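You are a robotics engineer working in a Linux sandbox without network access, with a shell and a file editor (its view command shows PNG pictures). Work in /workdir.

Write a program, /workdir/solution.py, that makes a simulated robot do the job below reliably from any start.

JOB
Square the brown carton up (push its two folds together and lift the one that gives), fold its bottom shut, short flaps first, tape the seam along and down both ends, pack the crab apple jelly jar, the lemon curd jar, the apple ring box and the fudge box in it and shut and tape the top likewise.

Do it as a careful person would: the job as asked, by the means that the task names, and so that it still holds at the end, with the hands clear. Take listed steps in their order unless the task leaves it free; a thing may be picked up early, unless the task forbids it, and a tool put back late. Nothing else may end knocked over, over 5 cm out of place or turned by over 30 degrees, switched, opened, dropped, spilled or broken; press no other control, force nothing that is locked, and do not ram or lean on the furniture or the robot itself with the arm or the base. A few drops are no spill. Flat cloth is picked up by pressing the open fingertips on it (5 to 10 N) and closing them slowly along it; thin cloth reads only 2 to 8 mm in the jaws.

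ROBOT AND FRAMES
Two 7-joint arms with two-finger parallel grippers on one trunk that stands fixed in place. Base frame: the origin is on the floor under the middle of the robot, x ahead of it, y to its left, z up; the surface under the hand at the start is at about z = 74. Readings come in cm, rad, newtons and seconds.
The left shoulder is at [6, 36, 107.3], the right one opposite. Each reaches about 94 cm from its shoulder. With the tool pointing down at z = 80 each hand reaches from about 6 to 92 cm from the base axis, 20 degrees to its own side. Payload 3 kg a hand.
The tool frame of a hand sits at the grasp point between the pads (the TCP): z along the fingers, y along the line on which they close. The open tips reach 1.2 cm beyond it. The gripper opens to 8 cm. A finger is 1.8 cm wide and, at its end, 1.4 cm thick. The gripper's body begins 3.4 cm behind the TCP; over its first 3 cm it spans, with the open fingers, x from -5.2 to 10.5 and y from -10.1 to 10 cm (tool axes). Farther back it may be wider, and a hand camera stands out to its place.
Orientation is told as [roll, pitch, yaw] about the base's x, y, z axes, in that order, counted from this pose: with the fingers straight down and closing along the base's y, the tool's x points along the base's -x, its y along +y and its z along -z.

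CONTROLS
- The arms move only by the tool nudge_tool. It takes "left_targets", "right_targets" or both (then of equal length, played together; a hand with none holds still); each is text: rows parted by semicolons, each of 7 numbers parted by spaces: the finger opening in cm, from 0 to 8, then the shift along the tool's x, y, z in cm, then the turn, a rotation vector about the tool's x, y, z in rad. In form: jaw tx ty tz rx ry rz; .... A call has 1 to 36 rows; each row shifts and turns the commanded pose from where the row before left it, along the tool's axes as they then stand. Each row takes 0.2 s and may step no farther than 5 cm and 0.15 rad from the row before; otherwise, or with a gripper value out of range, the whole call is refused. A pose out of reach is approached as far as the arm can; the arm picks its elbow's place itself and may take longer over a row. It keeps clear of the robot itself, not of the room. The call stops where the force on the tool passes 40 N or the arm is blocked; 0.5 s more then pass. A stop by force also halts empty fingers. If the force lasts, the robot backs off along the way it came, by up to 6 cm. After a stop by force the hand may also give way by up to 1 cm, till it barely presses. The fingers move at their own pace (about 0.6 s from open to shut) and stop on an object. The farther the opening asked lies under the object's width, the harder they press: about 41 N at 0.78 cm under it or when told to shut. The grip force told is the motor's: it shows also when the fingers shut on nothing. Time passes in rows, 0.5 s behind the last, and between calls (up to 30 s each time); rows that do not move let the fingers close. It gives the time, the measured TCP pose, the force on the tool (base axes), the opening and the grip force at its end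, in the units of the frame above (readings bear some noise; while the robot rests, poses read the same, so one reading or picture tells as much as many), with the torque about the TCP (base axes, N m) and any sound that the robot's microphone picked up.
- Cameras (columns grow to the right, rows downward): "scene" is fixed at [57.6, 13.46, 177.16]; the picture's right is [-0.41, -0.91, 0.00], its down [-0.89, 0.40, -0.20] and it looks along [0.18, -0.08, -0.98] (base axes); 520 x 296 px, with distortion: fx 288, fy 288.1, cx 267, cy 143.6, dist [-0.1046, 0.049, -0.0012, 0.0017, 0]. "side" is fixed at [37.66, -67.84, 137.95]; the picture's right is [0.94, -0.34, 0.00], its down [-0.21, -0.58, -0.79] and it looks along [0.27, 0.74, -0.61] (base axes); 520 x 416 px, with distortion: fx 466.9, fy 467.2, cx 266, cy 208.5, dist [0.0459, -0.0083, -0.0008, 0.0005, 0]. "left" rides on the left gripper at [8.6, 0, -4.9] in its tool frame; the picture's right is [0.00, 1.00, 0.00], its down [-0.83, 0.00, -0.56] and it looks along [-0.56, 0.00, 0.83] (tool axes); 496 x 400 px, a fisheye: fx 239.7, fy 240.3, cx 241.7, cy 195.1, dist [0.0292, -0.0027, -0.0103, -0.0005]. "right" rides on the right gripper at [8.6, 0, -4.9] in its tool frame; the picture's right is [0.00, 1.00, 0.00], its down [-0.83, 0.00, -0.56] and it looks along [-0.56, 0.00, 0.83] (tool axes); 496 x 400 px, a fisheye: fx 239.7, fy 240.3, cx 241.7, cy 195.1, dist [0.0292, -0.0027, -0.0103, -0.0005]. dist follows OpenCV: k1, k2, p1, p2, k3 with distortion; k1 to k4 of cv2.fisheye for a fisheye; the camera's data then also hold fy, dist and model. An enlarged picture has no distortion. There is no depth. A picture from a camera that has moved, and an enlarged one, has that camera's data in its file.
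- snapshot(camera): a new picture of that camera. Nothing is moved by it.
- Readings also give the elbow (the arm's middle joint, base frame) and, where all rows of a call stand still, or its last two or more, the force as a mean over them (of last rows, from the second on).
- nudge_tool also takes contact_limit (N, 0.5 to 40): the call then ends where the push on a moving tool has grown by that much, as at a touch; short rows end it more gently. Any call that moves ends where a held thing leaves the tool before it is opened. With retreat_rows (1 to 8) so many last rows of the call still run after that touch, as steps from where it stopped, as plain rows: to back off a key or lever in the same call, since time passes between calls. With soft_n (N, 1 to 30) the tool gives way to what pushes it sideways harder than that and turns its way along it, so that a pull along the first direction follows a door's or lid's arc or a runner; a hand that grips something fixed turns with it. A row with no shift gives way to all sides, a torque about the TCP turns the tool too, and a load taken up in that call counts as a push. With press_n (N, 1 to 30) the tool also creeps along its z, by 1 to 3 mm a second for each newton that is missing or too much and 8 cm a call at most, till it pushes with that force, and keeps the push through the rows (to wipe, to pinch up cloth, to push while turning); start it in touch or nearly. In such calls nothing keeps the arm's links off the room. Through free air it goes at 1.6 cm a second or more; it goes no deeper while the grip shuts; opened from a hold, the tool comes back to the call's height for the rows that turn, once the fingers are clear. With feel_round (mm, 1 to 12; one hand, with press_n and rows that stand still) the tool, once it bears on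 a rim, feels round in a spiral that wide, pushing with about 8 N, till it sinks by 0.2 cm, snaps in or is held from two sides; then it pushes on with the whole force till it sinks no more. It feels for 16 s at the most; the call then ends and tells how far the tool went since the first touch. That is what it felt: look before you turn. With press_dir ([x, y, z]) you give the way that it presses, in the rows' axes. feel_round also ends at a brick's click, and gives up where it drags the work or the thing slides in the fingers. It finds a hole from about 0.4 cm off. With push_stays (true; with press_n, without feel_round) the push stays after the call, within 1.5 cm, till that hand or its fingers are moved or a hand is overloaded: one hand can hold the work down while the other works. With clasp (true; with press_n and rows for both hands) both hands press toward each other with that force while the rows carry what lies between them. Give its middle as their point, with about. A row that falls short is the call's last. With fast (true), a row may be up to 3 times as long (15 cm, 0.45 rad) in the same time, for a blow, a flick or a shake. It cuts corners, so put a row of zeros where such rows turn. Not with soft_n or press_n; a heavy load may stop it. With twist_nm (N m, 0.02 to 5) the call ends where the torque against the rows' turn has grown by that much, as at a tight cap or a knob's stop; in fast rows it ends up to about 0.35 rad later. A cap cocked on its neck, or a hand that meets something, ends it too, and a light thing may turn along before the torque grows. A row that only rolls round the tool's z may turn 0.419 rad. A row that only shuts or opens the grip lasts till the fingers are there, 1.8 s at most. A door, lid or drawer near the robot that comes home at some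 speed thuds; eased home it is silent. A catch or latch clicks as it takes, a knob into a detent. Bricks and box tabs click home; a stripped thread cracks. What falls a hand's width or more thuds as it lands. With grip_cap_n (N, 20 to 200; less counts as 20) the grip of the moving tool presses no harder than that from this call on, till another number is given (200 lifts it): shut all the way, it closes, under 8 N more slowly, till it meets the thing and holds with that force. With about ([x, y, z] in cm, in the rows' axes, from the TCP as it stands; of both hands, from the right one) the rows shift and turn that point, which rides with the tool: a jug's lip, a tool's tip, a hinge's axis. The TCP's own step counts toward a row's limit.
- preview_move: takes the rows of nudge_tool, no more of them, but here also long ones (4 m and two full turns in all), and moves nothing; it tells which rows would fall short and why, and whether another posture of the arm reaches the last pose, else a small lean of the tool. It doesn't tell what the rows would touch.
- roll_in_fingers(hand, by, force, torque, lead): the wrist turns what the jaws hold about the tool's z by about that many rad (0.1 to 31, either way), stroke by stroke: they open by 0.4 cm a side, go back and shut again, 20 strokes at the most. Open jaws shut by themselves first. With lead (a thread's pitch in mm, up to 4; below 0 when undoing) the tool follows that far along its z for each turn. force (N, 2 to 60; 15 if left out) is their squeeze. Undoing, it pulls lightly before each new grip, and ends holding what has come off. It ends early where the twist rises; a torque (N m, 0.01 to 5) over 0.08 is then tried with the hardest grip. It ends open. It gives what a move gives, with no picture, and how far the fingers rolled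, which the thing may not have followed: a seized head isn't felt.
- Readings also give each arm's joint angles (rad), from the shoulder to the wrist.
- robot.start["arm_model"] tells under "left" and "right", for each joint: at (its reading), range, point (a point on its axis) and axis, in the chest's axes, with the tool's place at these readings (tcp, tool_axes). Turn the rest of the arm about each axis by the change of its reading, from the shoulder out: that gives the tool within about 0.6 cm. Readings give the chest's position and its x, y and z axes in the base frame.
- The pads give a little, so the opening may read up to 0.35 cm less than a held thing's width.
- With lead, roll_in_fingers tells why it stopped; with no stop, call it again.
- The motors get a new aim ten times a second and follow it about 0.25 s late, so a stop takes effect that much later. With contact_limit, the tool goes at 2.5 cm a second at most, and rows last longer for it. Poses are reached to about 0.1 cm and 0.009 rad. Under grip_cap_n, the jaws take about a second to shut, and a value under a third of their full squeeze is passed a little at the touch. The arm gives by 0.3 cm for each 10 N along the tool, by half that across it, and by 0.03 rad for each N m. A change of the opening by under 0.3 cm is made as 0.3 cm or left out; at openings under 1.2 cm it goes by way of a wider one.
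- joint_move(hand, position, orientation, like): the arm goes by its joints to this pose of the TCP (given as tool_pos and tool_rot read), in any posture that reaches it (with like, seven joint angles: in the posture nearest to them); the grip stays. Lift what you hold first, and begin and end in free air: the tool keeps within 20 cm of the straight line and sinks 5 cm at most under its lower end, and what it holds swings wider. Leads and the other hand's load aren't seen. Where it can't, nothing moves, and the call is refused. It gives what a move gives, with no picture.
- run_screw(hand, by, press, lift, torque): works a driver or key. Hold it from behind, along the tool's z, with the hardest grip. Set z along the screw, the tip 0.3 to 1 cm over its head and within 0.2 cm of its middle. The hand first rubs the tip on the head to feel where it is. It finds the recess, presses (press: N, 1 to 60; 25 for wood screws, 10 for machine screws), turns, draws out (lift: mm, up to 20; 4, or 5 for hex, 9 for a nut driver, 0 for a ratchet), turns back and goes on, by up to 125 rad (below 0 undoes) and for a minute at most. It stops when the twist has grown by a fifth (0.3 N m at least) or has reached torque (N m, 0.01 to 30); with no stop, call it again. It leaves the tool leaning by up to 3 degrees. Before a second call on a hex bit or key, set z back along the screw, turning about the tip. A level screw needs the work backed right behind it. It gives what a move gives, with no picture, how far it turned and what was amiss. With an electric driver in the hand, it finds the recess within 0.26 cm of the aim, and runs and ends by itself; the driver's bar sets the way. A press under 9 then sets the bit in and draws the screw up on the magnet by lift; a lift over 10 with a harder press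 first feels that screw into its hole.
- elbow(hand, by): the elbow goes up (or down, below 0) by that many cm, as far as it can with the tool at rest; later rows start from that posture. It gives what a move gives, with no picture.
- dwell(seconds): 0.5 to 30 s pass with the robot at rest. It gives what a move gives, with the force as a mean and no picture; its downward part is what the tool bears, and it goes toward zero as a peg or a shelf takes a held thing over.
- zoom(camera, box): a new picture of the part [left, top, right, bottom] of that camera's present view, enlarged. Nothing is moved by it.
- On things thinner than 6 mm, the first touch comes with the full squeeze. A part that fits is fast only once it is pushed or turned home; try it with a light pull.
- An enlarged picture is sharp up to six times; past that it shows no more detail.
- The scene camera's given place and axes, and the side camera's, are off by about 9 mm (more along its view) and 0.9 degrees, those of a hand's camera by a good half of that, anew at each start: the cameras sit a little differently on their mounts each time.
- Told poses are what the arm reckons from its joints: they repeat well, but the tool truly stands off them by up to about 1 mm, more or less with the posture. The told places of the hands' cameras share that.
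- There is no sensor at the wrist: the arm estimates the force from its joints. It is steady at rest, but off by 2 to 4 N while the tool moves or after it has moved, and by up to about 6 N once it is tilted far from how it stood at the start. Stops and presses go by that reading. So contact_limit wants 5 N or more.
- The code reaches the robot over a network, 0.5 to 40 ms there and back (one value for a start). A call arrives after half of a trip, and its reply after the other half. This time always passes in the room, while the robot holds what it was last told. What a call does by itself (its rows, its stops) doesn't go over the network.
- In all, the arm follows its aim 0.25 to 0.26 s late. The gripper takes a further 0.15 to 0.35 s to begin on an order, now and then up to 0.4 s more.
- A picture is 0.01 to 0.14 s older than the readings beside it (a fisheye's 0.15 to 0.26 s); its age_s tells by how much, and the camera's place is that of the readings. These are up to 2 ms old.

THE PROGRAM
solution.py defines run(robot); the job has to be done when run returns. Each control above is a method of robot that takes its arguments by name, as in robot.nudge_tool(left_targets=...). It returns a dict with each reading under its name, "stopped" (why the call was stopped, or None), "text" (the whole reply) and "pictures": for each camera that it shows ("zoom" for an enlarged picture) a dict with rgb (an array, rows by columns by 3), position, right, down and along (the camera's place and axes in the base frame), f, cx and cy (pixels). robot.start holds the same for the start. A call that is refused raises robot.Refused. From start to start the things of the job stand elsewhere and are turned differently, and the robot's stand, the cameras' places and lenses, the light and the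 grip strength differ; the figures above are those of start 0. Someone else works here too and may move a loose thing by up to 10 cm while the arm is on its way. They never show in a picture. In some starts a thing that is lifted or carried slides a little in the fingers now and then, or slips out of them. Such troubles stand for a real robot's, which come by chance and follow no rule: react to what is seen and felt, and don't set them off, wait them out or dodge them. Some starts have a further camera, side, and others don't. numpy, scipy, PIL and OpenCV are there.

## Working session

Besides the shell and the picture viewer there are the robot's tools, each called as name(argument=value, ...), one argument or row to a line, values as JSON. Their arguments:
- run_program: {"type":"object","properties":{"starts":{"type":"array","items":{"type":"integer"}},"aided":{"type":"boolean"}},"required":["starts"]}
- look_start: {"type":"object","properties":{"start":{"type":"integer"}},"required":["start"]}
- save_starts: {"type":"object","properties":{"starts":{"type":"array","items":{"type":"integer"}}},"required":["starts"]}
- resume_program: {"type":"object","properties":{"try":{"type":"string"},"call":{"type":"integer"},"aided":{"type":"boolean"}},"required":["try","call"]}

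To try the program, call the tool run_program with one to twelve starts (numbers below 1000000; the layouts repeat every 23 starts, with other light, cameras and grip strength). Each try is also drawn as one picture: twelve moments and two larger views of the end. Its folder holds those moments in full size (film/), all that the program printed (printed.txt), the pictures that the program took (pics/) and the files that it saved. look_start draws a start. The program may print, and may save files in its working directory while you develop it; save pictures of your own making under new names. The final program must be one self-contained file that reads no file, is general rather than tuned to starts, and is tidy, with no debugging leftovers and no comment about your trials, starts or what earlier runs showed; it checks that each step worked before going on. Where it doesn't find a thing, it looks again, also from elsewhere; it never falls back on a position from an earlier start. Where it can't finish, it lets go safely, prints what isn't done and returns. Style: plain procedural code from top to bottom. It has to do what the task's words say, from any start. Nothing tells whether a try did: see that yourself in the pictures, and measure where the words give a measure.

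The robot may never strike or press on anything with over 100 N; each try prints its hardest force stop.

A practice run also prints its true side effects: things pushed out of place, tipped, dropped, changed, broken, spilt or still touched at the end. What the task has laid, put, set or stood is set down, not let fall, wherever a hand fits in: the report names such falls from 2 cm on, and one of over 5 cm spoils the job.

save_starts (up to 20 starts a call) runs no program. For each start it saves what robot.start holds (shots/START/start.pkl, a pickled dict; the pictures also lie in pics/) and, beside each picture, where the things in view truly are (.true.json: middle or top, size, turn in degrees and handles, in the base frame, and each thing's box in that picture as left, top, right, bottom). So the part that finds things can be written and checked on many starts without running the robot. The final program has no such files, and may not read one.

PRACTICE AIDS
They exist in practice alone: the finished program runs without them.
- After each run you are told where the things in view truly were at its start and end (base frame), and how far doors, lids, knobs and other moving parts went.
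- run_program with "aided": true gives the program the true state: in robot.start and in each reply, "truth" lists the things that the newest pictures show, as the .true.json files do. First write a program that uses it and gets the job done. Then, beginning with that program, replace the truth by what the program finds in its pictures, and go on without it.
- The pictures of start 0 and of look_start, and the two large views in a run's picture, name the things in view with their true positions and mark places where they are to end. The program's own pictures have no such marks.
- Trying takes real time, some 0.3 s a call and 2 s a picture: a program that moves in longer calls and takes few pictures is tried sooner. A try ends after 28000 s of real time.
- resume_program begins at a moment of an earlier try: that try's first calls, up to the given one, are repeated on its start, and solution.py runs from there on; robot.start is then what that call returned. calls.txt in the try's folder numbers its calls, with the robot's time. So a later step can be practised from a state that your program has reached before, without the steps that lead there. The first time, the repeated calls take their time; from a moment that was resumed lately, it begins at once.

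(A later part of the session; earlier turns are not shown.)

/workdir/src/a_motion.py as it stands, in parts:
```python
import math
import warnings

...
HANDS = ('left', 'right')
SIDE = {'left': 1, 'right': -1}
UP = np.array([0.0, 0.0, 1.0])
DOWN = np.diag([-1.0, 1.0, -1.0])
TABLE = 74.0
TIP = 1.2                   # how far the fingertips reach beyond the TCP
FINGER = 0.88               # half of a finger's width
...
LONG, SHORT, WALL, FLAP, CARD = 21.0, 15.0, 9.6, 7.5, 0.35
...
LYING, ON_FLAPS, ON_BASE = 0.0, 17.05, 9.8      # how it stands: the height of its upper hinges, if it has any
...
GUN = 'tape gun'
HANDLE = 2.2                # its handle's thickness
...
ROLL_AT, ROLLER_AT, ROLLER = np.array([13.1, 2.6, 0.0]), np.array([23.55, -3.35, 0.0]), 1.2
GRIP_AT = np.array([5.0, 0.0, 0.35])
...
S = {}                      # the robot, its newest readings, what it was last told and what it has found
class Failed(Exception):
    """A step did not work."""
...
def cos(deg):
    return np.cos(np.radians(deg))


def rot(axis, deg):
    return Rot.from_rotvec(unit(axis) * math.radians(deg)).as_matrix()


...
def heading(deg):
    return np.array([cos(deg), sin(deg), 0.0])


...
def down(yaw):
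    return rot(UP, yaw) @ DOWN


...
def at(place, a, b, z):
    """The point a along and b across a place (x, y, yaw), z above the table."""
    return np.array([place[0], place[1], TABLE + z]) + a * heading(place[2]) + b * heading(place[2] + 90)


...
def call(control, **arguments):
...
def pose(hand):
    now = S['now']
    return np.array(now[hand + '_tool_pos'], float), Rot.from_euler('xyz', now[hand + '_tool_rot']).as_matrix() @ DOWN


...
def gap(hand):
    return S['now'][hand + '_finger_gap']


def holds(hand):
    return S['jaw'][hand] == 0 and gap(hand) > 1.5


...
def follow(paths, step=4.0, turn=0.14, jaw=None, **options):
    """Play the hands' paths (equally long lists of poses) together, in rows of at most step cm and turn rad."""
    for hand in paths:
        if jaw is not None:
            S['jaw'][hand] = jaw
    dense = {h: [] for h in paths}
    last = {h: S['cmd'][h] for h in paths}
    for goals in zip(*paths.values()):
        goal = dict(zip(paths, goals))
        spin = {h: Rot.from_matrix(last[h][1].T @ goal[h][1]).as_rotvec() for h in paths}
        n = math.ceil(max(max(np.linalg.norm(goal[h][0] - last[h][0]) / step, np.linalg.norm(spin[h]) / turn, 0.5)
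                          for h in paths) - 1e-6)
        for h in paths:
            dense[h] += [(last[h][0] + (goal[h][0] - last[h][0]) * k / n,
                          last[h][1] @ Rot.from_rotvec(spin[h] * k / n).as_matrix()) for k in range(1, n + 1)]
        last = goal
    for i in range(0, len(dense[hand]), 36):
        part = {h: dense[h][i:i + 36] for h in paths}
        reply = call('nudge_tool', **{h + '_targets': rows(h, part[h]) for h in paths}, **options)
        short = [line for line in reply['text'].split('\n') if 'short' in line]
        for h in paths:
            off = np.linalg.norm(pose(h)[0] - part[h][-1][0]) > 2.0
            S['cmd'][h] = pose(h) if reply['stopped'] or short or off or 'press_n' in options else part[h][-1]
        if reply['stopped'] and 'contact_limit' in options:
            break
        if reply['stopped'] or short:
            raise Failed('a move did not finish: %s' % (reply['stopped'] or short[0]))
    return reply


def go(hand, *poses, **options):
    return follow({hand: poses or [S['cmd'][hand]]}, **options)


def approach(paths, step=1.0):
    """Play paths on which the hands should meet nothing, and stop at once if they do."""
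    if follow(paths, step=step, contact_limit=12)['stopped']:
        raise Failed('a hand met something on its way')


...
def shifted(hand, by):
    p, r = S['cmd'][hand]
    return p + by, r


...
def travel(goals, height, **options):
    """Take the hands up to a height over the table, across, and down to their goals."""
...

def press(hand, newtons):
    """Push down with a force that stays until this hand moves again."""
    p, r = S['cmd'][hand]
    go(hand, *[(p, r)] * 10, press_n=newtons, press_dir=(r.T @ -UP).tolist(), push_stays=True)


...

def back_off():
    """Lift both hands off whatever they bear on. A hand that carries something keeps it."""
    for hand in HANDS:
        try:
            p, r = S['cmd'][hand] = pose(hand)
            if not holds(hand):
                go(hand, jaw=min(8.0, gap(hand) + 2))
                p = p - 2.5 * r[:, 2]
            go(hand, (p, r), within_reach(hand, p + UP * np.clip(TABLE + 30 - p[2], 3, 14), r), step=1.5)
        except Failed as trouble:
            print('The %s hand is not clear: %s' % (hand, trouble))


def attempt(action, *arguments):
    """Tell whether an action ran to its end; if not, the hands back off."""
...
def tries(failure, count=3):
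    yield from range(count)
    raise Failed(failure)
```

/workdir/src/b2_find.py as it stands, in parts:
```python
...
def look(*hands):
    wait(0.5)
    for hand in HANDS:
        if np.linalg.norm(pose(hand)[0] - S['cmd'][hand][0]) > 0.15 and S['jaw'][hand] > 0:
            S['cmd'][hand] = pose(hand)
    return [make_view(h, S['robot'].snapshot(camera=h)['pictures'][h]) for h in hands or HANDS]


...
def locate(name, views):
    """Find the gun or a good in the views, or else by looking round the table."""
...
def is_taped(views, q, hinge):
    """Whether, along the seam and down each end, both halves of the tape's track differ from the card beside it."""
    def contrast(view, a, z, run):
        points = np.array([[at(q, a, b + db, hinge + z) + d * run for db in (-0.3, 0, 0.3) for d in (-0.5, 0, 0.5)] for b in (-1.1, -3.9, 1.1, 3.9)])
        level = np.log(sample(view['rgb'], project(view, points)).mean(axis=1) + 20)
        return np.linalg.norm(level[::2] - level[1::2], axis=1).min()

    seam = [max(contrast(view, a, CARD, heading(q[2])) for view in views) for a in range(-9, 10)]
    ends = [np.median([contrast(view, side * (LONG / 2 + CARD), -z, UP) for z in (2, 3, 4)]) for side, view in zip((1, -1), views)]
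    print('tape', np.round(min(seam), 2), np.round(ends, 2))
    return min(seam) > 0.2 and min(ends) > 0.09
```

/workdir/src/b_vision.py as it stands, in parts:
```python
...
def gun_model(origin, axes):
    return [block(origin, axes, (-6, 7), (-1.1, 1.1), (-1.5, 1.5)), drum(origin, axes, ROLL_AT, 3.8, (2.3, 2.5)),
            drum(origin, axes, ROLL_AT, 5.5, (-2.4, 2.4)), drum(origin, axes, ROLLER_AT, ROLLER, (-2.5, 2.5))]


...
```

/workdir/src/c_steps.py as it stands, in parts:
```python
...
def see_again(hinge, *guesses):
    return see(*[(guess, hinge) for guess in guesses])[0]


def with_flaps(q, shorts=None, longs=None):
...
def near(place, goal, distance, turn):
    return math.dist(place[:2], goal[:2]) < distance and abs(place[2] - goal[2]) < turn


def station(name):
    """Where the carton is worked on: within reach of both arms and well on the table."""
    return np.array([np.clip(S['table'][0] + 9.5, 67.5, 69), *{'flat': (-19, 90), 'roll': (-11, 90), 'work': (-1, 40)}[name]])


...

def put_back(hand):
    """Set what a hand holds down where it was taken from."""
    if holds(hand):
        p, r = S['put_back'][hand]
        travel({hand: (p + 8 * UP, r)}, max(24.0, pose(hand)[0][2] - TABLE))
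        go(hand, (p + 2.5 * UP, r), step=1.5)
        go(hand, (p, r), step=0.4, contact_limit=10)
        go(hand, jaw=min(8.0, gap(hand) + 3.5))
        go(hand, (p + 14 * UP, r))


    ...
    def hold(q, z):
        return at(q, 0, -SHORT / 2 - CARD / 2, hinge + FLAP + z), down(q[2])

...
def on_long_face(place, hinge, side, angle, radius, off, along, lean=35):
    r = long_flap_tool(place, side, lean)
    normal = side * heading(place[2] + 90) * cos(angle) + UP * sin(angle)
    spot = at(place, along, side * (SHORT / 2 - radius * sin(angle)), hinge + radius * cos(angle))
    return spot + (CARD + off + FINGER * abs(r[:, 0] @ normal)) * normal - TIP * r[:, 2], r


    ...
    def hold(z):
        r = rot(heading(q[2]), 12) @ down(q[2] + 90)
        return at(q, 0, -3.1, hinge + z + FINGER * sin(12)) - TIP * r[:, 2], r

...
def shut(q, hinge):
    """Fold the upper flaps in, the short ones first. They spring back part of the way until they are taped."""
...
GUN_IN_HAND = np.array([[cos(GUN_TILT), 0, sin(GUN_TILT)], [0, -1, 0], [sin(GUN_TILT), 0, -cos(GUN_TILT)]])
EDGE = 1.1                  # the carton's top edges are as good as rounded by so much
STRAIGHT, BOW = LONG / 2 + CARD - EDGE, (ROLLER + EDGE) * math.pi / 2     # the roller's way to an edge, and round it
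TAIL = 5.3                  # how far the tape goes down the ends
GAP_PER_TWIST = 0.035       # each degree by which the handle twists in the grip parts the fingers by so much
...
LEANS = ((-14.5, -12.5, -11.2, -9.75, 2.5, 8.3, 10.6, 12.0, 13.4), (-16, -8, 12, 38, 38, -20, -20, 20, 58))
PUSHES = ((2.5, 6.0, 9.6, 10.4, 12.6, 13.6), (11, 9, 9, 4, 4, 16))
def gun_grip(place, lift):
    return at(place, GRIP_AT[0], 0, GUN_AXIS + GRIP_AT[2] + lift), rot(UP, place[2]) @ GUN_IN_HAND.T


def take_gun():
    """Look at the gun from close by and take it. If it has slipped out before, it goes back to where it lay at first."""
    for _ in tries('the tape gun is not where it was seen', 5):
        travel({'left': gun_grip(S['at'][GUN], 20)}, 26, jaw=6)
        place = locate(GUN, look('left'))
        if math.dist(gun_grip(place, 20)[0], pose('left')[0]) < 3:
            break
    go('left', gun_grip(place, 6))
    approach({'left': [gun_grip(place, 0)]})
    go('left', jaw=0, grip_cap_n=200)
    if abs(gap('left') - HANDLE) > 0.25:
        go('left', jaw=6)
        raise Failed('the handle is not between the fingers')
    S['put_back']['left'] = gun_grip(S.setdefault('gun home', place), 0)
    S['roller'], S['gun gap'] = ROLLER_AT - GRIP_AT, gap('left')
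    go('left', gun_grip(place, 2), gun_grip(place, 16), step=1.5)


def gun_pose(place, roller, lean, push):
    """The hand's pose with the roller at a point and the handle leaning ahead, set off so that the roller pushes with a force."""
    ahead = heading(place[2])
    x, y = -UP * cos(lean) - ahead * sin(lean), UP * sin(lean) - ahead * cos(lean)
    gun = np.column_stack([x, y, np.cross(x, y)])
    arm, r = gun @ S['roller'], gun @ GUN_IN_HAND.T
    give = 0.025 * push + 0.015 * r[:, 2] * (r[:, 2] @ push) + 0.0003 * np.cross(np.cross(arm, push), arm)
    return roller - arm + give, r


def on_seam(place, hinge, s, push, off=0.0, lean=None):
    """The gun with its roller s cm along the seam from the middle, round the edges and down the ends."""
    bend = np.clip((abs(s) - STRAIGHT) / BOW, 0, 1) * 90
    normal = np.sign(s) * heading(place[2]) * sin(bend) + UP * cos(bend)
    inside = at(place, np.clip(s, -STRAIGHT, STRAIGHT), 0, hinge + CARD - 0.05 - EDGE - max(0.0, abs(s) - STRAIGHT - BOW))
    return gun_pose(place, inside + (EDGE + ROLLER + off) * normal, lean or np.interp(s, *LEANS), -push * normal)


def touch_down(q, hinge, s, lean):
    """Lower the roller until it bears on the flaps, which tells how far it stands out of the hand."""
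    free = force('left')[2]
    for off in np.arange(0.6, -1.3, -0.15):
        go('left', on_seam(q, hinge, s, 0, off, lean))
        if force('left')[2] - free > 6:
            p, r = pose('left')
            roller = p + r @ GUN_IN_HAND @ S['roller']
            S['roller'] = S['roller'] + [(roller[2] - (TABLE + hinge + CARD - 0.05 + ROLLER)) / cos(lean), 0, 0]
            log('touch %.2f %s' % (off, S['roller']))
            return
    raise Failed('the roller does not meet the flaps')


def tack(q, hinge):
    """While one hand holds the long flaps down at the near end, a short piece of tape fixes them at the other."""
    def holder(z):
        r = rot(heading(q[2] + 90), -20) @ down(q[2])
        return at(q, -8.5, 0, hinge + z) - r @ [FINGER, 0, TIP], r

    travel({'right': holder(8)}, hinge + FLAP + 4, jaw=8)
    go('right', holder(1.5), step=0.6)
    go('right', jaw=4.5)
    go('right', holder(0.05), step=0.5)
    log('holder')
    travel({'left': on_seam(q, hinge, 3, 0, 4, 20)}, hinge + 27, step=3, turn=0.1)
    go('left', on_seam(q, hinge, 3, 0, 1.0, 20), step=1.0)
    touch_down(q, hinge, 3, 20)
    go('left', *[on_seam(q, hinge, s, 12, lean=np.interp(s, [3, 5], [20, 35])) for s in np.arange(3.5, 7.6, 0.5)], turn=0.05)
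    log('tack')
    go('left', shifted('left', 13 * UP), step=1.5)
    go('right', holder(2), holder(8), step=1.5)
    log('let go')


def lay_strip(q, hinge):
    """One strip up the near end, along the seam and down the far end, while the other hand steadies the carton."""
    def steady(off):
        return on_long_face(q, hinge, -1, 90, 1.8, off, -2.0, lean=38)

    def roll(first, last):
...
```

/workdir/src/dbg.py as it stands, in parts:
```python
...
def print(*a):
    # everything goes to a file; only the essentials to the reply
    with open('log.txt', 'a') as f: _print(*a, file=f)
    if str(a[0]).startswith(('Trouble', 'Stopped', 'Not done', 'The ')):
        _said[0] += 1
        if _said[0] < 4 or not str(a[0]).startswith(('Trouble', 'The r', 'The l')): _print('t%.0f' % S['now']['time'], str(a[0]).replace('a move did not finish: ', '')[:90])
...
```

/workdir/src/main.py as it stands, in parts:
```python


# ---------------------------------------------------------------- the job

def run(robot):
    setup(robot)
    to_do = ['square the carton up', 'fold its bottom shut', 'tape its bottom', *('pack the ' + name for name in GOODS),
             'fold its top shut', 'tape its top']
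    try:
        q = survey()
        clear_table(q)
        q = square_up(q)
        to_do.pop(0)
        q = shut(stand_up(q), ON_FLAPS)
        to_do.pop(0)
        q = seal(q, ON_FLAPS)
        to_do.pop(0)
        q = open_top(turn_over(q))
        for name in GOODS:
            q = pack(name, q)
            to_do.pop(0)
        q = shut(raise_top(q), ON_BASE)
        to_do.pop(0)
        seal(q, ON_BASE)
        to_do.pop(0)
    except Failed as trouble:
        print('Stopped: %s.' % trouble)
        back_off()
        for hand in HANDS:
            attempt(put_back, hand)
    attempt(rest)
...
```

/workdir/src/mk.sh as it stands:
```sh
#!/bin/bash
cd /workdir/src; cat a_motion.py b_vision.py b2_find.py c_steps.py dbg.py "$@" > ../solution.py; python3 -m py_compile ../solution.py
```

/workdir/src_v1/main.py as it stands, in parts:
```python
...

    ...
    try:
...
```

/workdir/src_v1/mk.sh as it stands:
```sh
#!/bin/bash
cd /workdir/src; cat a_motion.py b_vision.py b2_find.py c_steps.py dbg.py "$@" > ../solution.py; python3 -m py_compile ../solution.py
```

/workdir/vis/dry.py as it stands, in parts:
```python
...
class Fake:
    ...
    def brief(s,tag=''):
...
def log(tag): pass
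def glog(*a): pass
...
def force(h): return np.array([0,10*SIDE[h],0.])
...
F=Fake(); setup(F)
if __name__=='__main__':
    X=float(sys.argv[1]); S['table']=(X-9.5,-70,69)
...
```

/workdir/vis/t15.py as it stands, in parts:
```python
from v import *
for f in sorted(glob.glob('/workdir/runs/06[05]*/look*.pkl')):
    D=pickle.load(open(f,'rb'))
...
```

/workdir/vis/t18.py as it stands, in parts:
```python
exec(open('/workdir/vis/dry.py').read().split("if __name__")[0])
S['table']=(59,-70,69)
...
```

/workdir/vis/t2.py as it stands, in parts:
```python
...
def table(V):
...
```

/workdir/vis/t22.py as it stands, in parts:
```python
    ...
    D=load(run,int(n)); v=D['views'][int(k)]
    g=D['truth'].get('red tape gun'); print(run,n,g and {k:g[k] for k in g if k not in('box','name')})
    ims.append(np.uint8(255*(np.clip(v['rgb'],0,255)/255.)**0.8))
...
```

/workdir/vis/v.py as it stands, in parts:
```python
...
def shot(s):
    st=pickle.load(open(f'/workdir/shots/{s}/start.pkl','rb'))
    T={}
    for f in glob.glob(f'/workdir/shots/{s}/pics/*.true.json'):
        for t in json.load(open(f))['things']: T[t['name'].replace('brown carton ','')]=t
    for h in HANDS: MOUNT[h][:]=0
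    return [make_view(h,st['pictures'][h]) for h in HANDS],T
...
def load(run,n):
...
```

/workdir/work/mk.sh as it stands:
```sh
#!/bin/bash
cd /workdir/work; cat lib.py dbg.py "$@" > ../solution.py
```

```bash
cd /workdir; show(){ awk -v a=$2 -v b=$3 '{t=substr($1,2)+0; if(t>=a&&t<=b) print}' runs/067_start$1/joints.txt | sed -E 's/<shut|<fold_longs|<tape|<seal//g; s/ g[0-9.]+\/[0-9]+//g; s/, /,/g; s/ r \[.*//' | cut -c1-200; }; show 113 862 1000 | grep -v touch_down; for s in 113 115 116 117 118 119 120; do grep -m1 "approach<take_gun" runs/067_start$s/joints.txt | sed -E 's/ r \[.*//'; done
```

```text
t864 travel<rest l [-1.67,-1.43,1.19,2.13,1.24,1.81,-1.24] p[56.0,30.0,106.0] F[0,-1,0]
t867 rest l [-0.08,-0.12,0.19,2.24,0.02,1.02,-0.42] p[56.0,30.0,106.0] F[2,0,0]
t869 travel<rest l [-0.08,-0.12,0.19,2.24,0.03,1.02,-0.42] p[56.0,30.0,106.0] F[-2,0,-1]
t871 rest l [-0.08,-0.12,0.19,2.24,0.03,1.02,-0.42] p[56.0,30.0,106.0] F[-1,0,-1]
t877 travel<take_gun l [-0.22,0.19,0.15,2.3,0.26,0.13,-3.51] p[67.3,41.8,97.3] F[0,0,0]
t878 wait<look<look l [-0.22,0.19,0.15,2.3,0.26,0.13,-3.5] p[67.3,41.8,97.3] F[0,1,1]
t879 take_gun l [-0.25,0.54,0.13,2.27,-0.09,-0.17,-3.22] p[67.4,41.4,83.3] F[0,0,1]
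t882 approach<take_gun l [-0.21,0.7,0.09,2.2,-0.11,-0.27,-3.2] p[67.4,41.4,77.2] F[0,0,-1]
t884 take_gun l [-0.21,0.7,0.09,2.2,-0.11,-0.27,-3.2] p[67.4,41.4,77.2] F[0,0,0]
t886 take_gun l [-0.37,0.29,0.26,2.31,-0.08,0.03,-3.22] p[67.4,41.4,93.2] F[2,0,-4]
t890 travel<tack l [-0.36,0.29,0.26,2.31,-0.08,0.03,-3.22] p[67.4,41.4,93.2] F[1,-1,-5]
t892 tack l [-0.37,0.29,0.27,2.31,-0.07,0.03,-3.22] p[67.4,41.4,93.2] F[0,0,-3]
t894 tack l [-0.38,0.29,0.27,2.31,-0.07,0.03,-3.22] p[67.4,41.4,93.2] F[0,0,-3]
t895 tack l [-0.37,0.29,0.27,2.31,-0.08,0.03,-3.22] p[67.4,41.4,93.2] F[0,-1,-3]
t903 travel<tack l [-0.18,0.4,0.66,1.78,1.25,0.4,-1.35] p[73.3,4.4,110.7] F[0,2,-5]
t904 travel<tack l [-0.18,0.44,0.68,1.79,1.3,0.38,-1.44] p[73.3,4.4,107.8] F[1,0,-5]
t905 tack l [-0.19,0.5,0.7,1.79,1.36,0.35,-1.54] p[73.3,4.4,104.9] F[0,0,-5]
t913 tack l [-0.22,0.7,0.58,1.54,1.18,0.65,-1.24] p[80.5,10.6,102.0] F[-1,-1,2]
t915 tack l [-0.21,0.54,0.54,1.49,1.06,0.73,-0.99] p[80.6,10.6,114.8] F[0,0,-5]
t917 tack l [-0.21,0.54,0.54,1.49,1.06,0.73,-1.0] p[80.6,10.6,114.8] F[0,1,-7]
t921 travel<lay_strip l [-0.21,0.54,0.54,1.49,1.06,0.73,-1.0] p[80.6,10.6,114.8] F[0,0,-5]
t922 lay_strip l [-0.21,0.54,0.54,1.49,1.06,0.73,-1.0] p[80.6,10.6,114.8] F[0,0,-5]
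t925 press<lay_strip l [-0.21,0.54,0.54,1.49,1.06,0.73,-1.0] p[80.6,10.6,114.8] F[0,0,-5]
t929 lay_strip l [1.8,0.71,-0.97,1.9,2.85,0.24,-2.55] p[51.7,-14.4,95.7] F[0,1,-3]
t932 lay_strip l [1.83,0.76,-1.05,1.94,2.68,0.32,-2.33] p[53.9,-12.6,96.1] F[-2,-3,-5]
t939 roll<lay_strip l [1.09,0.55,-0.8,1.89,1.97,1.0,-1.37] p[68.9,0.5,101.5] F[0,0,1]
t947 roll<lay_strip l [1.04,0.62,-0.87,1.76,1.89,0.96,-1.48] p[74.7,5.6,103.6] F[0,1,6]
t955 roll<lay_strip l [1.16,0.65,-0.93,1.78,1.95,0.75,-1.78] p[74.9,5.7,103.1] F[1,2,-3]
t956 roll<lay_strip l [0.91,0.73,-0.86,1.62,1.88,1.02,-1.49] p[79.4,9.6,102.7] F[0,1,-3]
t962 roll<lay_strip l [0.39,1.16,-0.62,1.07,1.99,1.41,-0.97] p[87.0,16.3,92.6] F[3,3,-3]
t964 lay_strip l [0.61,0.97,-0.74,1.37,1.96,1.28,-1.25] p[83.8,13.5,95.6] F[2,2,-3]
t968 lay_strip l [0.57,0.83,-0.84,1.16,1.79,1.35,-0.91] p[86.0,15.3,115.6] F[0,1,-4]
t969 lay_strip l [0.57,0.83,-0.84,1.16,1.79,1.35,-0.91] p[86.0,15.3,115.6] F[-1,0,-5]
t970 back_off l [0.55,0.82,-0.84,1.1,1.77,1.36,-0.85] p[86.1,15.3,118.5] F[0,3,-5]
t971 back_off l [0.55,0.82,-0.84,1.1,1.77,1.36,-0.86] p[86.1,15.3,118.6] F[-1,2,-4]
t973 back_off l [0.55,0.82,-0.84,1.1,1.77,1.36,-0.86] p[86.1,15.3,118.5] F[0,1,-5]
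t977 travel<rest l [0.55,0.82,-0.84,1.1,1.77,1.36,-0.85] p[86.1,15.3,118.6] F[0,1,-4]
t979 rest l [0.55,0.82,-0.84,1.1,1.77,1.36,-0.85] p[86.1,15.3,118.6] F[0,1,-7]
t987 travel<put_back l [2.51,-0.57,-2.74,2.12,-1.27,0.03,-2.24] p[67.4,41.2,85.1] F[0,-2,-2]
t988 put_back l [2.38,-0.76,-2.61,2.0,-1.76,0.13,-1.87] p[67.4,41.2,79.6] F[0,1,-4]
t990 put_back l [2.23,-0.91,-2.44,1.97,-1.91,0.26,-1.86] p[67.4,41.2,77.2] F[1,1,-2]
t991 put_back l [2.23,-0.91,-2.44,1.97,-1.91,0.26,-1.86] p[67.4,41.2,77.2] F[0,2,0]
t993 put_back l [2.04,-0.6,-2.22,2.17,-1.32,0.27,-2.3] p[67.4,41.3,91.1] F[-1,-1,-2]
t998 travel<rest l [1.08,-0.2,-0.93,2.23,-0.18,1.03,-0.26] p[56.0,29.9,106.0] F[1,-1,-1]
t322 approach<take_gun<tape l [-0.25, 0.7, 0.13, 2.2, -0.09, -0.27, -3.26] p[67.4, 41.6, 77.2] F[0, 0, 0] g5.96/0
t329 approach<take_gun<tape l [-0.21, 0.72, 0.1, 2.16, -0.01, -0.25, -3.27] p[68.7, 42.2, 77.3] F[0, 1, 2] g6.00/0
t348 approach<take_gun<tape l [-0.09, 0.92, 0.0, 1.67, -0.49, 0.02, -2.64] p[80.4, 38.8, 77.3] F[0, -1, -1] g5.96/0
t341 approach<take_gun<tape l [0.05, 0.7, -0.11, 2.2, -0.24, -0.28, -2.9] p[67.6, 36.3, 77.3] F[0, 0, -2] g5.97/0
t354 approach<take_gun<tape l [0.01, 0.76, -0.05, 2.06, -0.28, -0.2, -2.89] p[71.6, 35.0, 77.2] F[0, -1, 2] g6.04/0
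t348 approach<take_gun<tape l [0.0, 0.71, -0.06, 2.17, -0.2, -0.26, -2.96] p[68.6, 37.1, 77.3] F[2, 2, 2] g5.98/0
t339 approach<take_gun<tape l [0.16, 0.83, -0.14, 1.77, -0.96, 0.1, -1.83] p[75.9, 28.9, 77.3] F[1, 0, 2] g6.01/0
```

```bash
cd /workdir
python - <<'E'
import re
p='/workdir/src/a_motion.py'; s=open(p).read()
a=s.index('def press(hand'); b=s.index('def back_off')
s=s[:a]+'''def bear_down(hand, poses, newtons):
    """Step through the poses until the hand bears on something with a force."""
    free = force(hand)[2]
    for goal in poses:
        go(hand, goal, step=0.8)
        if force(hand)[2] - free > newtons:
            return
    raise Failed('the %s hand meets nothing to bear on' % hand)


def rest(*hands, swing=1.1):
    """Take hands out of the way. With more swing an arm keeps its elbow out from here on, which leaves room for the other."""
    goals = {h: (np.array([56.0, 30.0 * SIDE[h], TABLE + 32]), down(-30 * SIDE[h])) for h in hands or HANDS}
    posture = np.array([0.07 - swing, -0.11 - 0.13 * swing, swing, 2.23, 0.24 * swing, 1.05, -0.4 - 0.19 * swing])
    travel(goals, 30)
    for hand, (p, r) in goals.items():
        for share in (1.0, 0.5, 1.0, 0.3, 1.0):
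            joints = np.array(S['now'][hand + '_joint angles'])
            if abs(posture - joints).max() > 0.2:
                with contextlib.suppress(Failed):
                    call('joint_move', hand=hand, position=p.tolist(), orientation=Rot.from_matrix(r @ DOWN).as_euler('xyz').tolist(),
                         like=(joints + share * (posture - joints)).tolist())
                S['cmd'][hand] = pose(hand)


'''+s[b:]
s=s.replace('import math\n','import contextlib\nimport math\n',1)
s=s.replace(" or off or 'press_n' in options else"," or off else")
open(p,'w').write(s)

p='/workdir/src/c_steps.py'; s=open(p).read()
a=s.index('def take_gun')
s=s[:a]+'''def see_gun():
    """Look at the gun from close by."""
    for _ in tries('the tape gun is not where it was seen', 5):
        travel({'left': gun_grip(S['at'][GUN], 20)}, 26, jaw=6)
        place = locate(GUN, look('left'))
        if math.dist(gun_grip(place, 20)[0], pose('left')[0]) < 3:
            return place


def take_gun(place):
    """Grip the handle. The gun's home is where it is first taken, whether or not it slips out later."""
    go('left', gun_grip(place, 6))
    approach({'left': [gun_grip(place, 0)]})
    go('left', jaw=0, grip_cap_n=200)
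    if abs(gap('left') - HANDLE) > 0.25:
        go('left', jaw=6)
        raise Failed('the handle is not between the fingers')
    S['put_back']['left'] = gun_grip(S.setdefault('gun home', place), 0)
    S['roller'], S['gun gap'] = ROLLER_AT - GRIP_AT, gap('left')


def return_gun():
    for _ in tries('the tape gun cannot be put back', 6):
        if holds('left') and attempt(put_back, 'left'):
            S['at'][GUN] = S['gun home']
        rest('right')
        if not holds('left'):
            place = see_gun()
            if near(place, S.get('gun home', place), 2.5, 12):
                return S.pop('gun home', None)
            attempt(take_gun, place)


'''+s[s.index('def gun_pose'):]
a=s.index('def touch_down')
s=s[:a]+'''def touch_down(q, hinge, s, lean):
    """Lower the roller until it bears on the flaps, which tells how far it stands out of the hand."""
    go('left', on_seam(q, hinge, s, 0, 1.0, lean), step=1.0)
    bear_down('left', [on_seam(q, hinge, s, 0, off, lean) for off in np.arange(0.2, -1.5, -0.2)], 6)
    p, r = pose('left')
    roller = p + r @ GUN_IN_HAND @ S['roller']
    S['roller'] = S['roller'] + [(roller[2] - (TABLE + hinge + CARD - 0.05 + ROLLER)) / cos(lean), 0, 0]
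    log('touch %s' % S['roller'])


def hold_down(q, hinge):
    """The right hand holds both long flaps down at the near end."""
    def holder(z):
        r = rot(heading(q[2] + 90), -20) @ down(q[2])
        return at(q, -8.5, 0, hinge + z) - r @ [FINGER, 0, TIP], r

    travel({'right': holder(8)}, hinge + FLAP + 4, jaw=8)
    go('right', holder(1.5), step=0.6)
    go('right', jaw=4.5)
    go('right', holder(0.05), step=0.5)
    log('holder')


def tack(q, hinge):
    """A short piece of tape in the far half keeps the long flaps down, which frees the hand that holds them."""
    touch_down(q, hinge, 3, 20)
    go('left', *[on_seam(q, hinge, s, 12, lean=np.interp(s, [3, 5], [20, 35])) for s in np.arange(3.5, 7.6, 0.5)], turn=0.05)
    log('tack')
    go('left', shifted('left', 13 * UP), step=1.5)
    go('right', shifted('right', 2 * UP), shifted('right', 8 * UP), step=2)
    log('let go')


def lay_strip(q, hinge):
    """One strip up the near end, along the seam and down the far end, while the other hand steadies the carton."""
    def steady(off):
        return on_long_face(q, hinge, -1, 90, 1.8, off, -2.0, lean=38)

    def roll(first, last):
        way = np.linspace(first, last, round((last - first) * 2.5) + 1)[1:]
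        S['heard'] = ''
        go('left', *[on_seam(q, hinge, s, np.interp(s, *PUSHES)) for s in way], turn=0.05)
        return 'snap' not in S['heard']

    end = STRAIGHT + BOW - EDGE + TAIL
    travel({'right': steady(2)}, hinge + 8, jaw=8)
    bear_down('right', [steady(off) for off in np.arange(-0.4, -1.5, -0.2)], 9)
    log('steady')
    go('left', *[on_seam(q, hinge, s, 0, off, LEANS[1][0]) for s, off in ((-9, 5), (-12, 3), (-end, 2))], step=3, turn=0.1)
    go('left', on_seam(q, hinge, -end, 11), step=0.4)
    glog('near wall', q, hinge)
    roll(-end, 1.2 - end)
    whole = roll(1.2 - end, 12.0)
    glog('corner', q, hinge)
    twist = np.clip((gap('left') - S['gun gap']) / GAP_PER_TWIST, 0, 5)
    S['roller'] = rot(UP, -twist) @ S['roller']
    whole &= roll(12.0, end - 2.2)
    roll(end - 2.2, end)
    glog('far %.1f' % twist, q, hinge)
    go('left', on_seam(q, hinge, end, 6, lean=40), turn=0.04)
    glog('cut', q, hinge)
    S['whole'] = whole
    go('left', shifted('left', 3 * heading(q[2])), shifted('left', 3 * heading(q[2]) + 20 * UP), step=2)
    go('right', steady(5), step=2)


def tape(q, hinge):
    rest('left', swing=0.1)
    rest('right')
    take_gun(see_gun())
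    loose = min(q[5], q[7]) < 86
    if loose:
        hold_down(q, hinge)
    go('left', shifted('left', 3 * UP), step=1.0)
    travel({'left': on_seam(q, hinge, 3, 0, 4, 20)}, hinge + 27, step=3.5, turn=0.12)
    if loose:
        tack(q, hinge)
    lay_strip(q, hinge)


def seal(q, hinge):
    S['whole'] = False
    for _ in tries('the tape does not run along the seam and down both ends', 6):
        if not near(q, station('work'), 2.5, 8):
            attempt(drag, q, station('work'), hinge + 0.45, 9)
            q = see_again(hinge, [*station('work'), *q[3:]], q)
        attempt(tape, q, hinge)
        return_gun()
        rest('left')
        q = see_again(hinge, with_flaps(q, 90, 90), q)
        if S['whole'] and min(q[4:]) > 80 and is_taped(S['views'], q, hinge):
            return q
        if min(q[5], q[7]) < 28:
            q = shut(q, hinge)
'''
open(p,'w').write(s)
p='/workdir/src/b2_find.py'; s=open(p).read()
s=s.replace("for z in (2, 3, 4)]","for z in (2.0, 2.6, 3.2)]")
open(p,'w').write(s)
E
sed -n 80,110p vis/dry.py
```

```text
    q=np.array([*station('flat'),2.]); q=square_up(q); F.held=0.3; q=stand_up(q); F.brief()
    for k in (3,9): look_round(k)
    F.brief('round')
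    q=seal(shut(q,ON_FLAPS),ON_FLAPS); F.brief(); F.held=0.3
    q=open_top(turn_over(q))
    for name in GOODS: pack(name,q)
    q=raise_top(q); F.brief()
    q=seal(shut(q,ON_BASE),ON_BASE); F.brief(); print(F.t)
```

```bash
cd /workdir; python - <<'E'
p='/workdir/src/c_steps.py'; s=open(p).read()
s=s.replace('''def put_back(hand):
    """Set what a hand holds down where it was taken from."""
    if holds(hand):
        p, r = S['put_back'][hand]
        travel({hand: (p + 8 * UP, r)}, max(24.0, pose(hand)[0][2] - TABLE))
        go(hand, (p + 2.5 * UP, r), step=1.5)
        go(hand, (p, r), step=0.4, contact_limit=10)
''','''def put_back(hand, height=26):
    """Set what a hand holds down where it was taken from."""
    if holds(hand):
        p, r = S['put_back'][hand]
        travel({hand: (p + 7 * UP, r)}, height)
        go(hand, (p + 2.5 * UP, r), step=1.5)
        go(hand, (p, r), step=0.5, contact_limit=10)
''')
s=s.replace("def return_gun():","def return_gun(hinge):").replace("attempt(put_back, 'left'):\n            S['at'][GUN]","attempt(put_back, 'left', hinge + 12):\n            S['at'][GUN]").replace("        return_gun()\n","        return_gun(hinge)\n")
s=s.replace("on_seam(q, hinge, 3, 0, 4, 20)}, hinge + 27, step=3.5","on_seam(q, hinge, 3, 0, 4, 20)}, hinge + 12, step=3.5")
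open(p,'w').write(s)
E
cd vis; cat > gpath.py <<'E'
exec(open('/workdir/vis/dry.py').read().split("if __name__")[0])
S['table']=(58,-70,69)
pts=np.vstack([x.reshape(-1,3) for x in gun_model(np.zeros(3),np.eye(3))]+[[[24.7,-5.5,-2.9],[22.5,-0.7,2.5],[7,-3,-2.9],[18,-5,-2.9]]])-GRIP_AT
real=Fake.nudge_tool
rec=[]
def nudge(s,**k):
    if 'left_targets' in k and s.jaw['left']==0:
        p,r=s.p['left']; st=[f.function for f in inspect.stack() if f.filename=='sol']
        for row in k['left_targets'].split(';'):
            rw=np.array(row.split(),float); p,r=p+r@rw[1:4],r@Rot.from_rotvec(rw[4:]).as_matrix()
            W=p+pts@(r@GUN_IN_HAND).T; d=W-at(q,0,0,hinge); over=(abs(d@heading(q[2]))<13)&(abs(d@heading(q[2]+90))<10)
            if 'travel' in st: rec.append((st[st.index('travel')+1],p,W[:,2].min()-TABLE,d[over,2].min() if over.any() else 99,W[:,0].max(),W[:,0].min()))
    return real(s,**k)
Fake.nudge_tool=nudge
def bear_down(h,poses,n): go(h,poses[1])
for hinge in (ON_FLAPS,ON_BASE):
  for g in ([62.5,41.5,-1],[76,29,15],[75.4,45,-12]):
    q=np.array([68,-1,38,0,88,45,88,45.]); S['at']={GUN:np.array(g,float)}; rec.clear(); t=F.t
    seal(q,hinge)
    for k in ('tape','put_back'):
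        R=[x for x in rec if x[0]==k]
        print(hinge,g,k,len(R),'over carton %.1f'%min(x[3] for x in R),'xmax %.0f xmin %.0f'%(max(x[4] for x in R),min(x[5] for x in R)),'low',[int(x[2]) for x in R[::3]])
    F.brief()
E
python gpath.py 2>&1 | cut -c1-200
```

```text
17.05 [62.5, 41.5, -1] tape 32 over carton 2.5 xmax 89 xmin 56 low [6, 16, 25, 25, 24, 23, 22, 21, 19, 19, 20]
17.05 [62.5, 41.5, -1] put_back 30 over carton 21.2 xmax 94 xmin 56 low [30, 25, 23, 23, 24, 24, 25, 25, 25, 14]
 roll err 0.0 reach 69.5 (0.5, 'l5') (4.2, 'l2-1') (6.8, 'f1', 'bump')
17.05 [76, 29, 15] tape 32 over carton 2.5 xmax 101 xmin 63 low [6, 16, 25, 25, 23, 22, 22, 20, 19, 19, 20]
17.05 [76, 29, 15] put_back 27 over carton 22.4 xmax 102 xmin 70 low [30, 25, 23, 23, 24, 24, 25, 25, 14]
 roll err 0.0 reach 69.5 (0.5, 'l5') (4.2, 'l2-1') (6.8, 'f1', 'bump')
17.05 [75.4, 45, -12] tape 36 over carton 2.7 xmax 99 xmin 63 low [6, 16, 25, 25, 24, 23, 22, 22, 21, 19, 19, 20]
17.05 [75.4, 45, -12] put_back 30 over carton 23.4 xmax 102 xmin 69 low [30, 25, 24, 23, 25, 25, 25, 25, 25, 14]
 roll err 0.0 reach 69.5 (0.5, 'l5') (4.2, 'l2-1') (6.81, 'f1', 'bump')
9.8 [62.5, 41.5, -1] tape 30 over carton 2.5 xmax 89 xmin 56 low [6, 15, 18, 17, 16, 15, 14, 12, 12, 12]
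9.8 [62.5, 41.5, -1] put_back 28 over carton 21.2 xmax 94 xmin 56 low [22, 18, 16, 16, 17, 17, 18, 18, 18, 7]
 lay_strip err 0.0 reach 69.5 (0.28, 'l5') (4.1, 'l2-1') (9.7, 'f1', 'body')
 roll err 0.0 reach 70.0 (0.3, 'l5') (3.9, 'l2-1') (6.8, 'f1', 'bump')
9.8 [76, 29, 15] tape 30 over carton 2.5 xmax 101 xmin 63 low [6, 15, 18, 17, 15, 15, 13, 12, 12, 12]
9.8 [76, 29, 15] put_back 25 over carton 22.4 xmax 102 xmin 70 low [22, 18, 16, 15, 17, 17, 18, 18, 7]
 lay_strip err 0.0 reach 69.5 (0.28, 'l5') (4.1, 'l2-1') (9.7, 'f1', 'body')
 roll err 0.0 reach 70.0 (0.3, 'l5') (3.9, 'l2-1') (6.8, 'f1', 'bump')
9.8 [75.4, 45, -12] tape 34 over carton 2.7 xmax 99 xmin 63 low [6, 15, 18, 17, 16, 15, 15, 14, 12, 12, 12, 13]
9.8 [75.4, 45, -12] put_back 28 over carton 23.4 xmax 102 xmin 69 low [22, 18, 16, 16, 18, 17, 18, 18, 18, 7]
 lay_strip err 0.0 reach 69.5 (0.28, 'l5') (4.1, 'l2-1') (9.7, 'f1', 'body')
 roll err 0.0 reach 70.0 (0.3, 'l5') (3.9, 'l2-1') (6.81, 'f1', 'bump')
```

```bash
cd /workdir/vis; cat > gpath2.py <<'E'
exec(open('/workdir/vis/gpath.py').read().split("for hinge in")[0].replace("W[:,0].max(),W[:,0].min()))","W))"))
import glob
for s in range(23):
    T={}
    for f in glob.glob(f'/workdir/shots/{s}/pics/*.true.json'):
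        for t in json.load(open(f))['things']: T[t['name']]=t
    if 'carton leaflet' not in T or 'red tape gun' not in T: print(s,'-',[k for k in ('carton leaflet','red tape gun') if k in T]); continue
    L,G=T['carton leaflet'],T['red tape gun']; hinge=ON_BASE
    q=np.array([68,-1,38,0,88,45,88,45.]); S['at']={GUN:np.array([*G['handles'][0][:2],G['yaw']],float)}; rec.clear()
    seal(q,hinge); F.log={}
    W=np.vstack([x[4] for x in rec]); d=(W-L['centre'])@rot(UP,L['yaw'])
    out=np.linalg.norm(np.maximum(abs(d)-np.array(L['size'])/2,0),axis=1)
    print(s,'leaflet',L['centre'],L['yaw'],'gun',S['at'][GUN],'gap %.1f'%out.min(),flush=True)
E
python gpath2.py 2>&1 | cut -c1-200
```

```text
0 - ['red tape gun']
1 - ['red tape gun']
2 - ['red tape gun']
3 - ['red tape gun']
4 - ['red tape gun']
5 - ['red tape gun']
6 - []
7 - ['red tape gun']
8 - ['red tape gun']
9 - ['red tape gun']
10 - []
11 - ['red tape gun']
12 - ['red tape gun']
13 - ['red tape gun']
14 - []
15 - ['red tape gun']
16 - []
17 - ['red tape gun']
18 - ['red tape gun']
19 - ['red tape gun']
20 - ['red tape gun']
21 - []
22 - ['red tape gun']
```

```bash
cd /workdir/vis; cat > gpath2.py <<'E'
exec(open('/workdir/vis/gpath.py').read().split("for hinge in")[0].replace("W[:,0].max(),W[:,0].min()))","W))"))
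import glob
for run in sorted(glob.glob('/workdir/runs/06[567]_start*')):
    T={}
    for f in sorted(glob.glob(run+'/look*.pkl'))[:16][::-1]: T.update(pickle.load(open(f,'rb'))['truth'])
    if 'carton leaflet' not in T or 'red tape gun' not in T: print(run[-3:],'-',[k for k in ('carton leaflet','red tape gun') if k in T]); continue
    L,G=T['carton leaflet'],T['red tape gun']; hinge=ON_BASE
    q=np.array([68,-1,38,0,88,45,88,45.]); S['at']={GUN:np.array([*G['handles'][0][:2],G['yaw']],float)}; rec.clear()
    seal(q,hinge); F.log={}
    W=np.vstack([x[4] for x in rec]); d=(W-L['centre'])@rot(UP,L['yaw'])
    out=np.linalg.norm(np.maximum(abs(d)-np.array(L['size'])/2,0),axis=1)
    print(run[-3:],'leaflet',L['centre'],L['yaw'],'gun',S['at'][GUN],'gap %.1f'%out.min(),flush=True)
E
python gpath2.py 2>&1 | cut -c1-200
```

```text
101 leaflet [106.1, -8.4, 87.3] -107.0 gun [66.6 40.4  8. ] gap 15.6
102 leaflet [109.8, -4.1, 87.3] -77.0 gun [76.3 38.8 -4. ] gap 7.4
103 leaflet [113.9, -10.0, 87.3] -90.0 gun [68.5 27.1  0. ] gap 15.3
104 leaflet [105.1, -6.2, 87.3] -105.0 gun [73.1 37.7 -4. ] gap 11.7
105 leaflet [108.9, 10.0, 87.3] -90.0 gun [63.5 47.1  0. ] gap 8.4
106 leaflet [98.3, -10.8, 87.3] -106.0 gun [ 65.9  43.1 -12. ] gap 8.7
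107 - ['red tape gun']
108 leaflet [100.6, -1.7, 87.3] -105.0 gun [71.  49.2  9. ] gap 8.3
109 leaflet [114.1, -18.0, 87.3] -111.0 gun [70.6 35.9 -3. ] gap 26.8
110 leaflet [102.9, -10.2, 87.3] -109.0 gun [ 68.3  38.7 -15. ] gap 13.3
111 - ['red tape gun']
112 leaflet [107.1, -11.1, 87.3] -89.0 gun [72.8 40.3 -2. ] gap 11.1
113 - ['red tape gun']
114 - ['red tape gun']
115 leaflet [108.9, 5.0, 87.3] -90.0 gun [63.5 42.1  0. ] gap 9.5
116 leaflet [110.6, 2.2, 87.3] -83.0 gun [75.4 38.2  5. ] gap 7.1
117 leaflet [100.2, -16.8, 87.3] -81.0 gun [62.8 36.1 -1. ] gap 6.6
118 - ['red tape gun']
119 - ['red tape gun']
120 leaflet [108.2, -12.2, 87.3] -95.0 gun [70.9 27.3 15. ] gap 14.6
```

```bash
cd /workdir; cat >> vis/dry.py <<'E'
E
sed -i 's/^def touch_down(q,hinge,s,lean).*/def bear_down(h,poses,n): go(h,poses[1])/' vis/dry.py; cd vis; python dry.py 68 2>&1 | cut -c1-150 | tail -20; cd ..; src/mk.sh main.py
```

```text
 fold_shorts err 0.0 reach 67.3 (0.4, 'l7') (4.9, 'r3-1') (-0.03, 'body', 'body0')
 fold_longs err 0.0 reach 68.0 (0.7, 'r2') (5.6, 'l2-4') (1.37, 'dark', 'dark')
 fold_long err 0.0 reach 69.9 (0.68, 'r2') (3.8, 'l2-4') (1.32, 'f2', 'dark')
 splay err 0.0 reach 68.5 (0.53, 'l2') (4.6, 'r4-1') (1.3, 'bump', 'bump')
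 fold_shorts err 0.0 reach 67.1 (0.4, 'l7') (5.0, 'r3-1') (-0.09, 'body', 'body0')
 fold_longs err 0.0 reach 67.2 (0.6, 'r2') (5.6, 'l2-4') (1.37, 'dark', 'dark')
 fold_long err 0.0 reach 69.2 (0.59, 'r2') (3.8, 'l2-4') (1.36, 'dark', 'dark')
 lay_strip err 0.0 reach 68.6 (0.17, 'l5') (4.6, 'l2-1') (9.7, 'f1', 'body')
 roll err 0.0 reach 69.1 (0.17, 'l5') (4.3, 'l2-1') (6.81, 'f1', 'bump')
776.3000000000294
```

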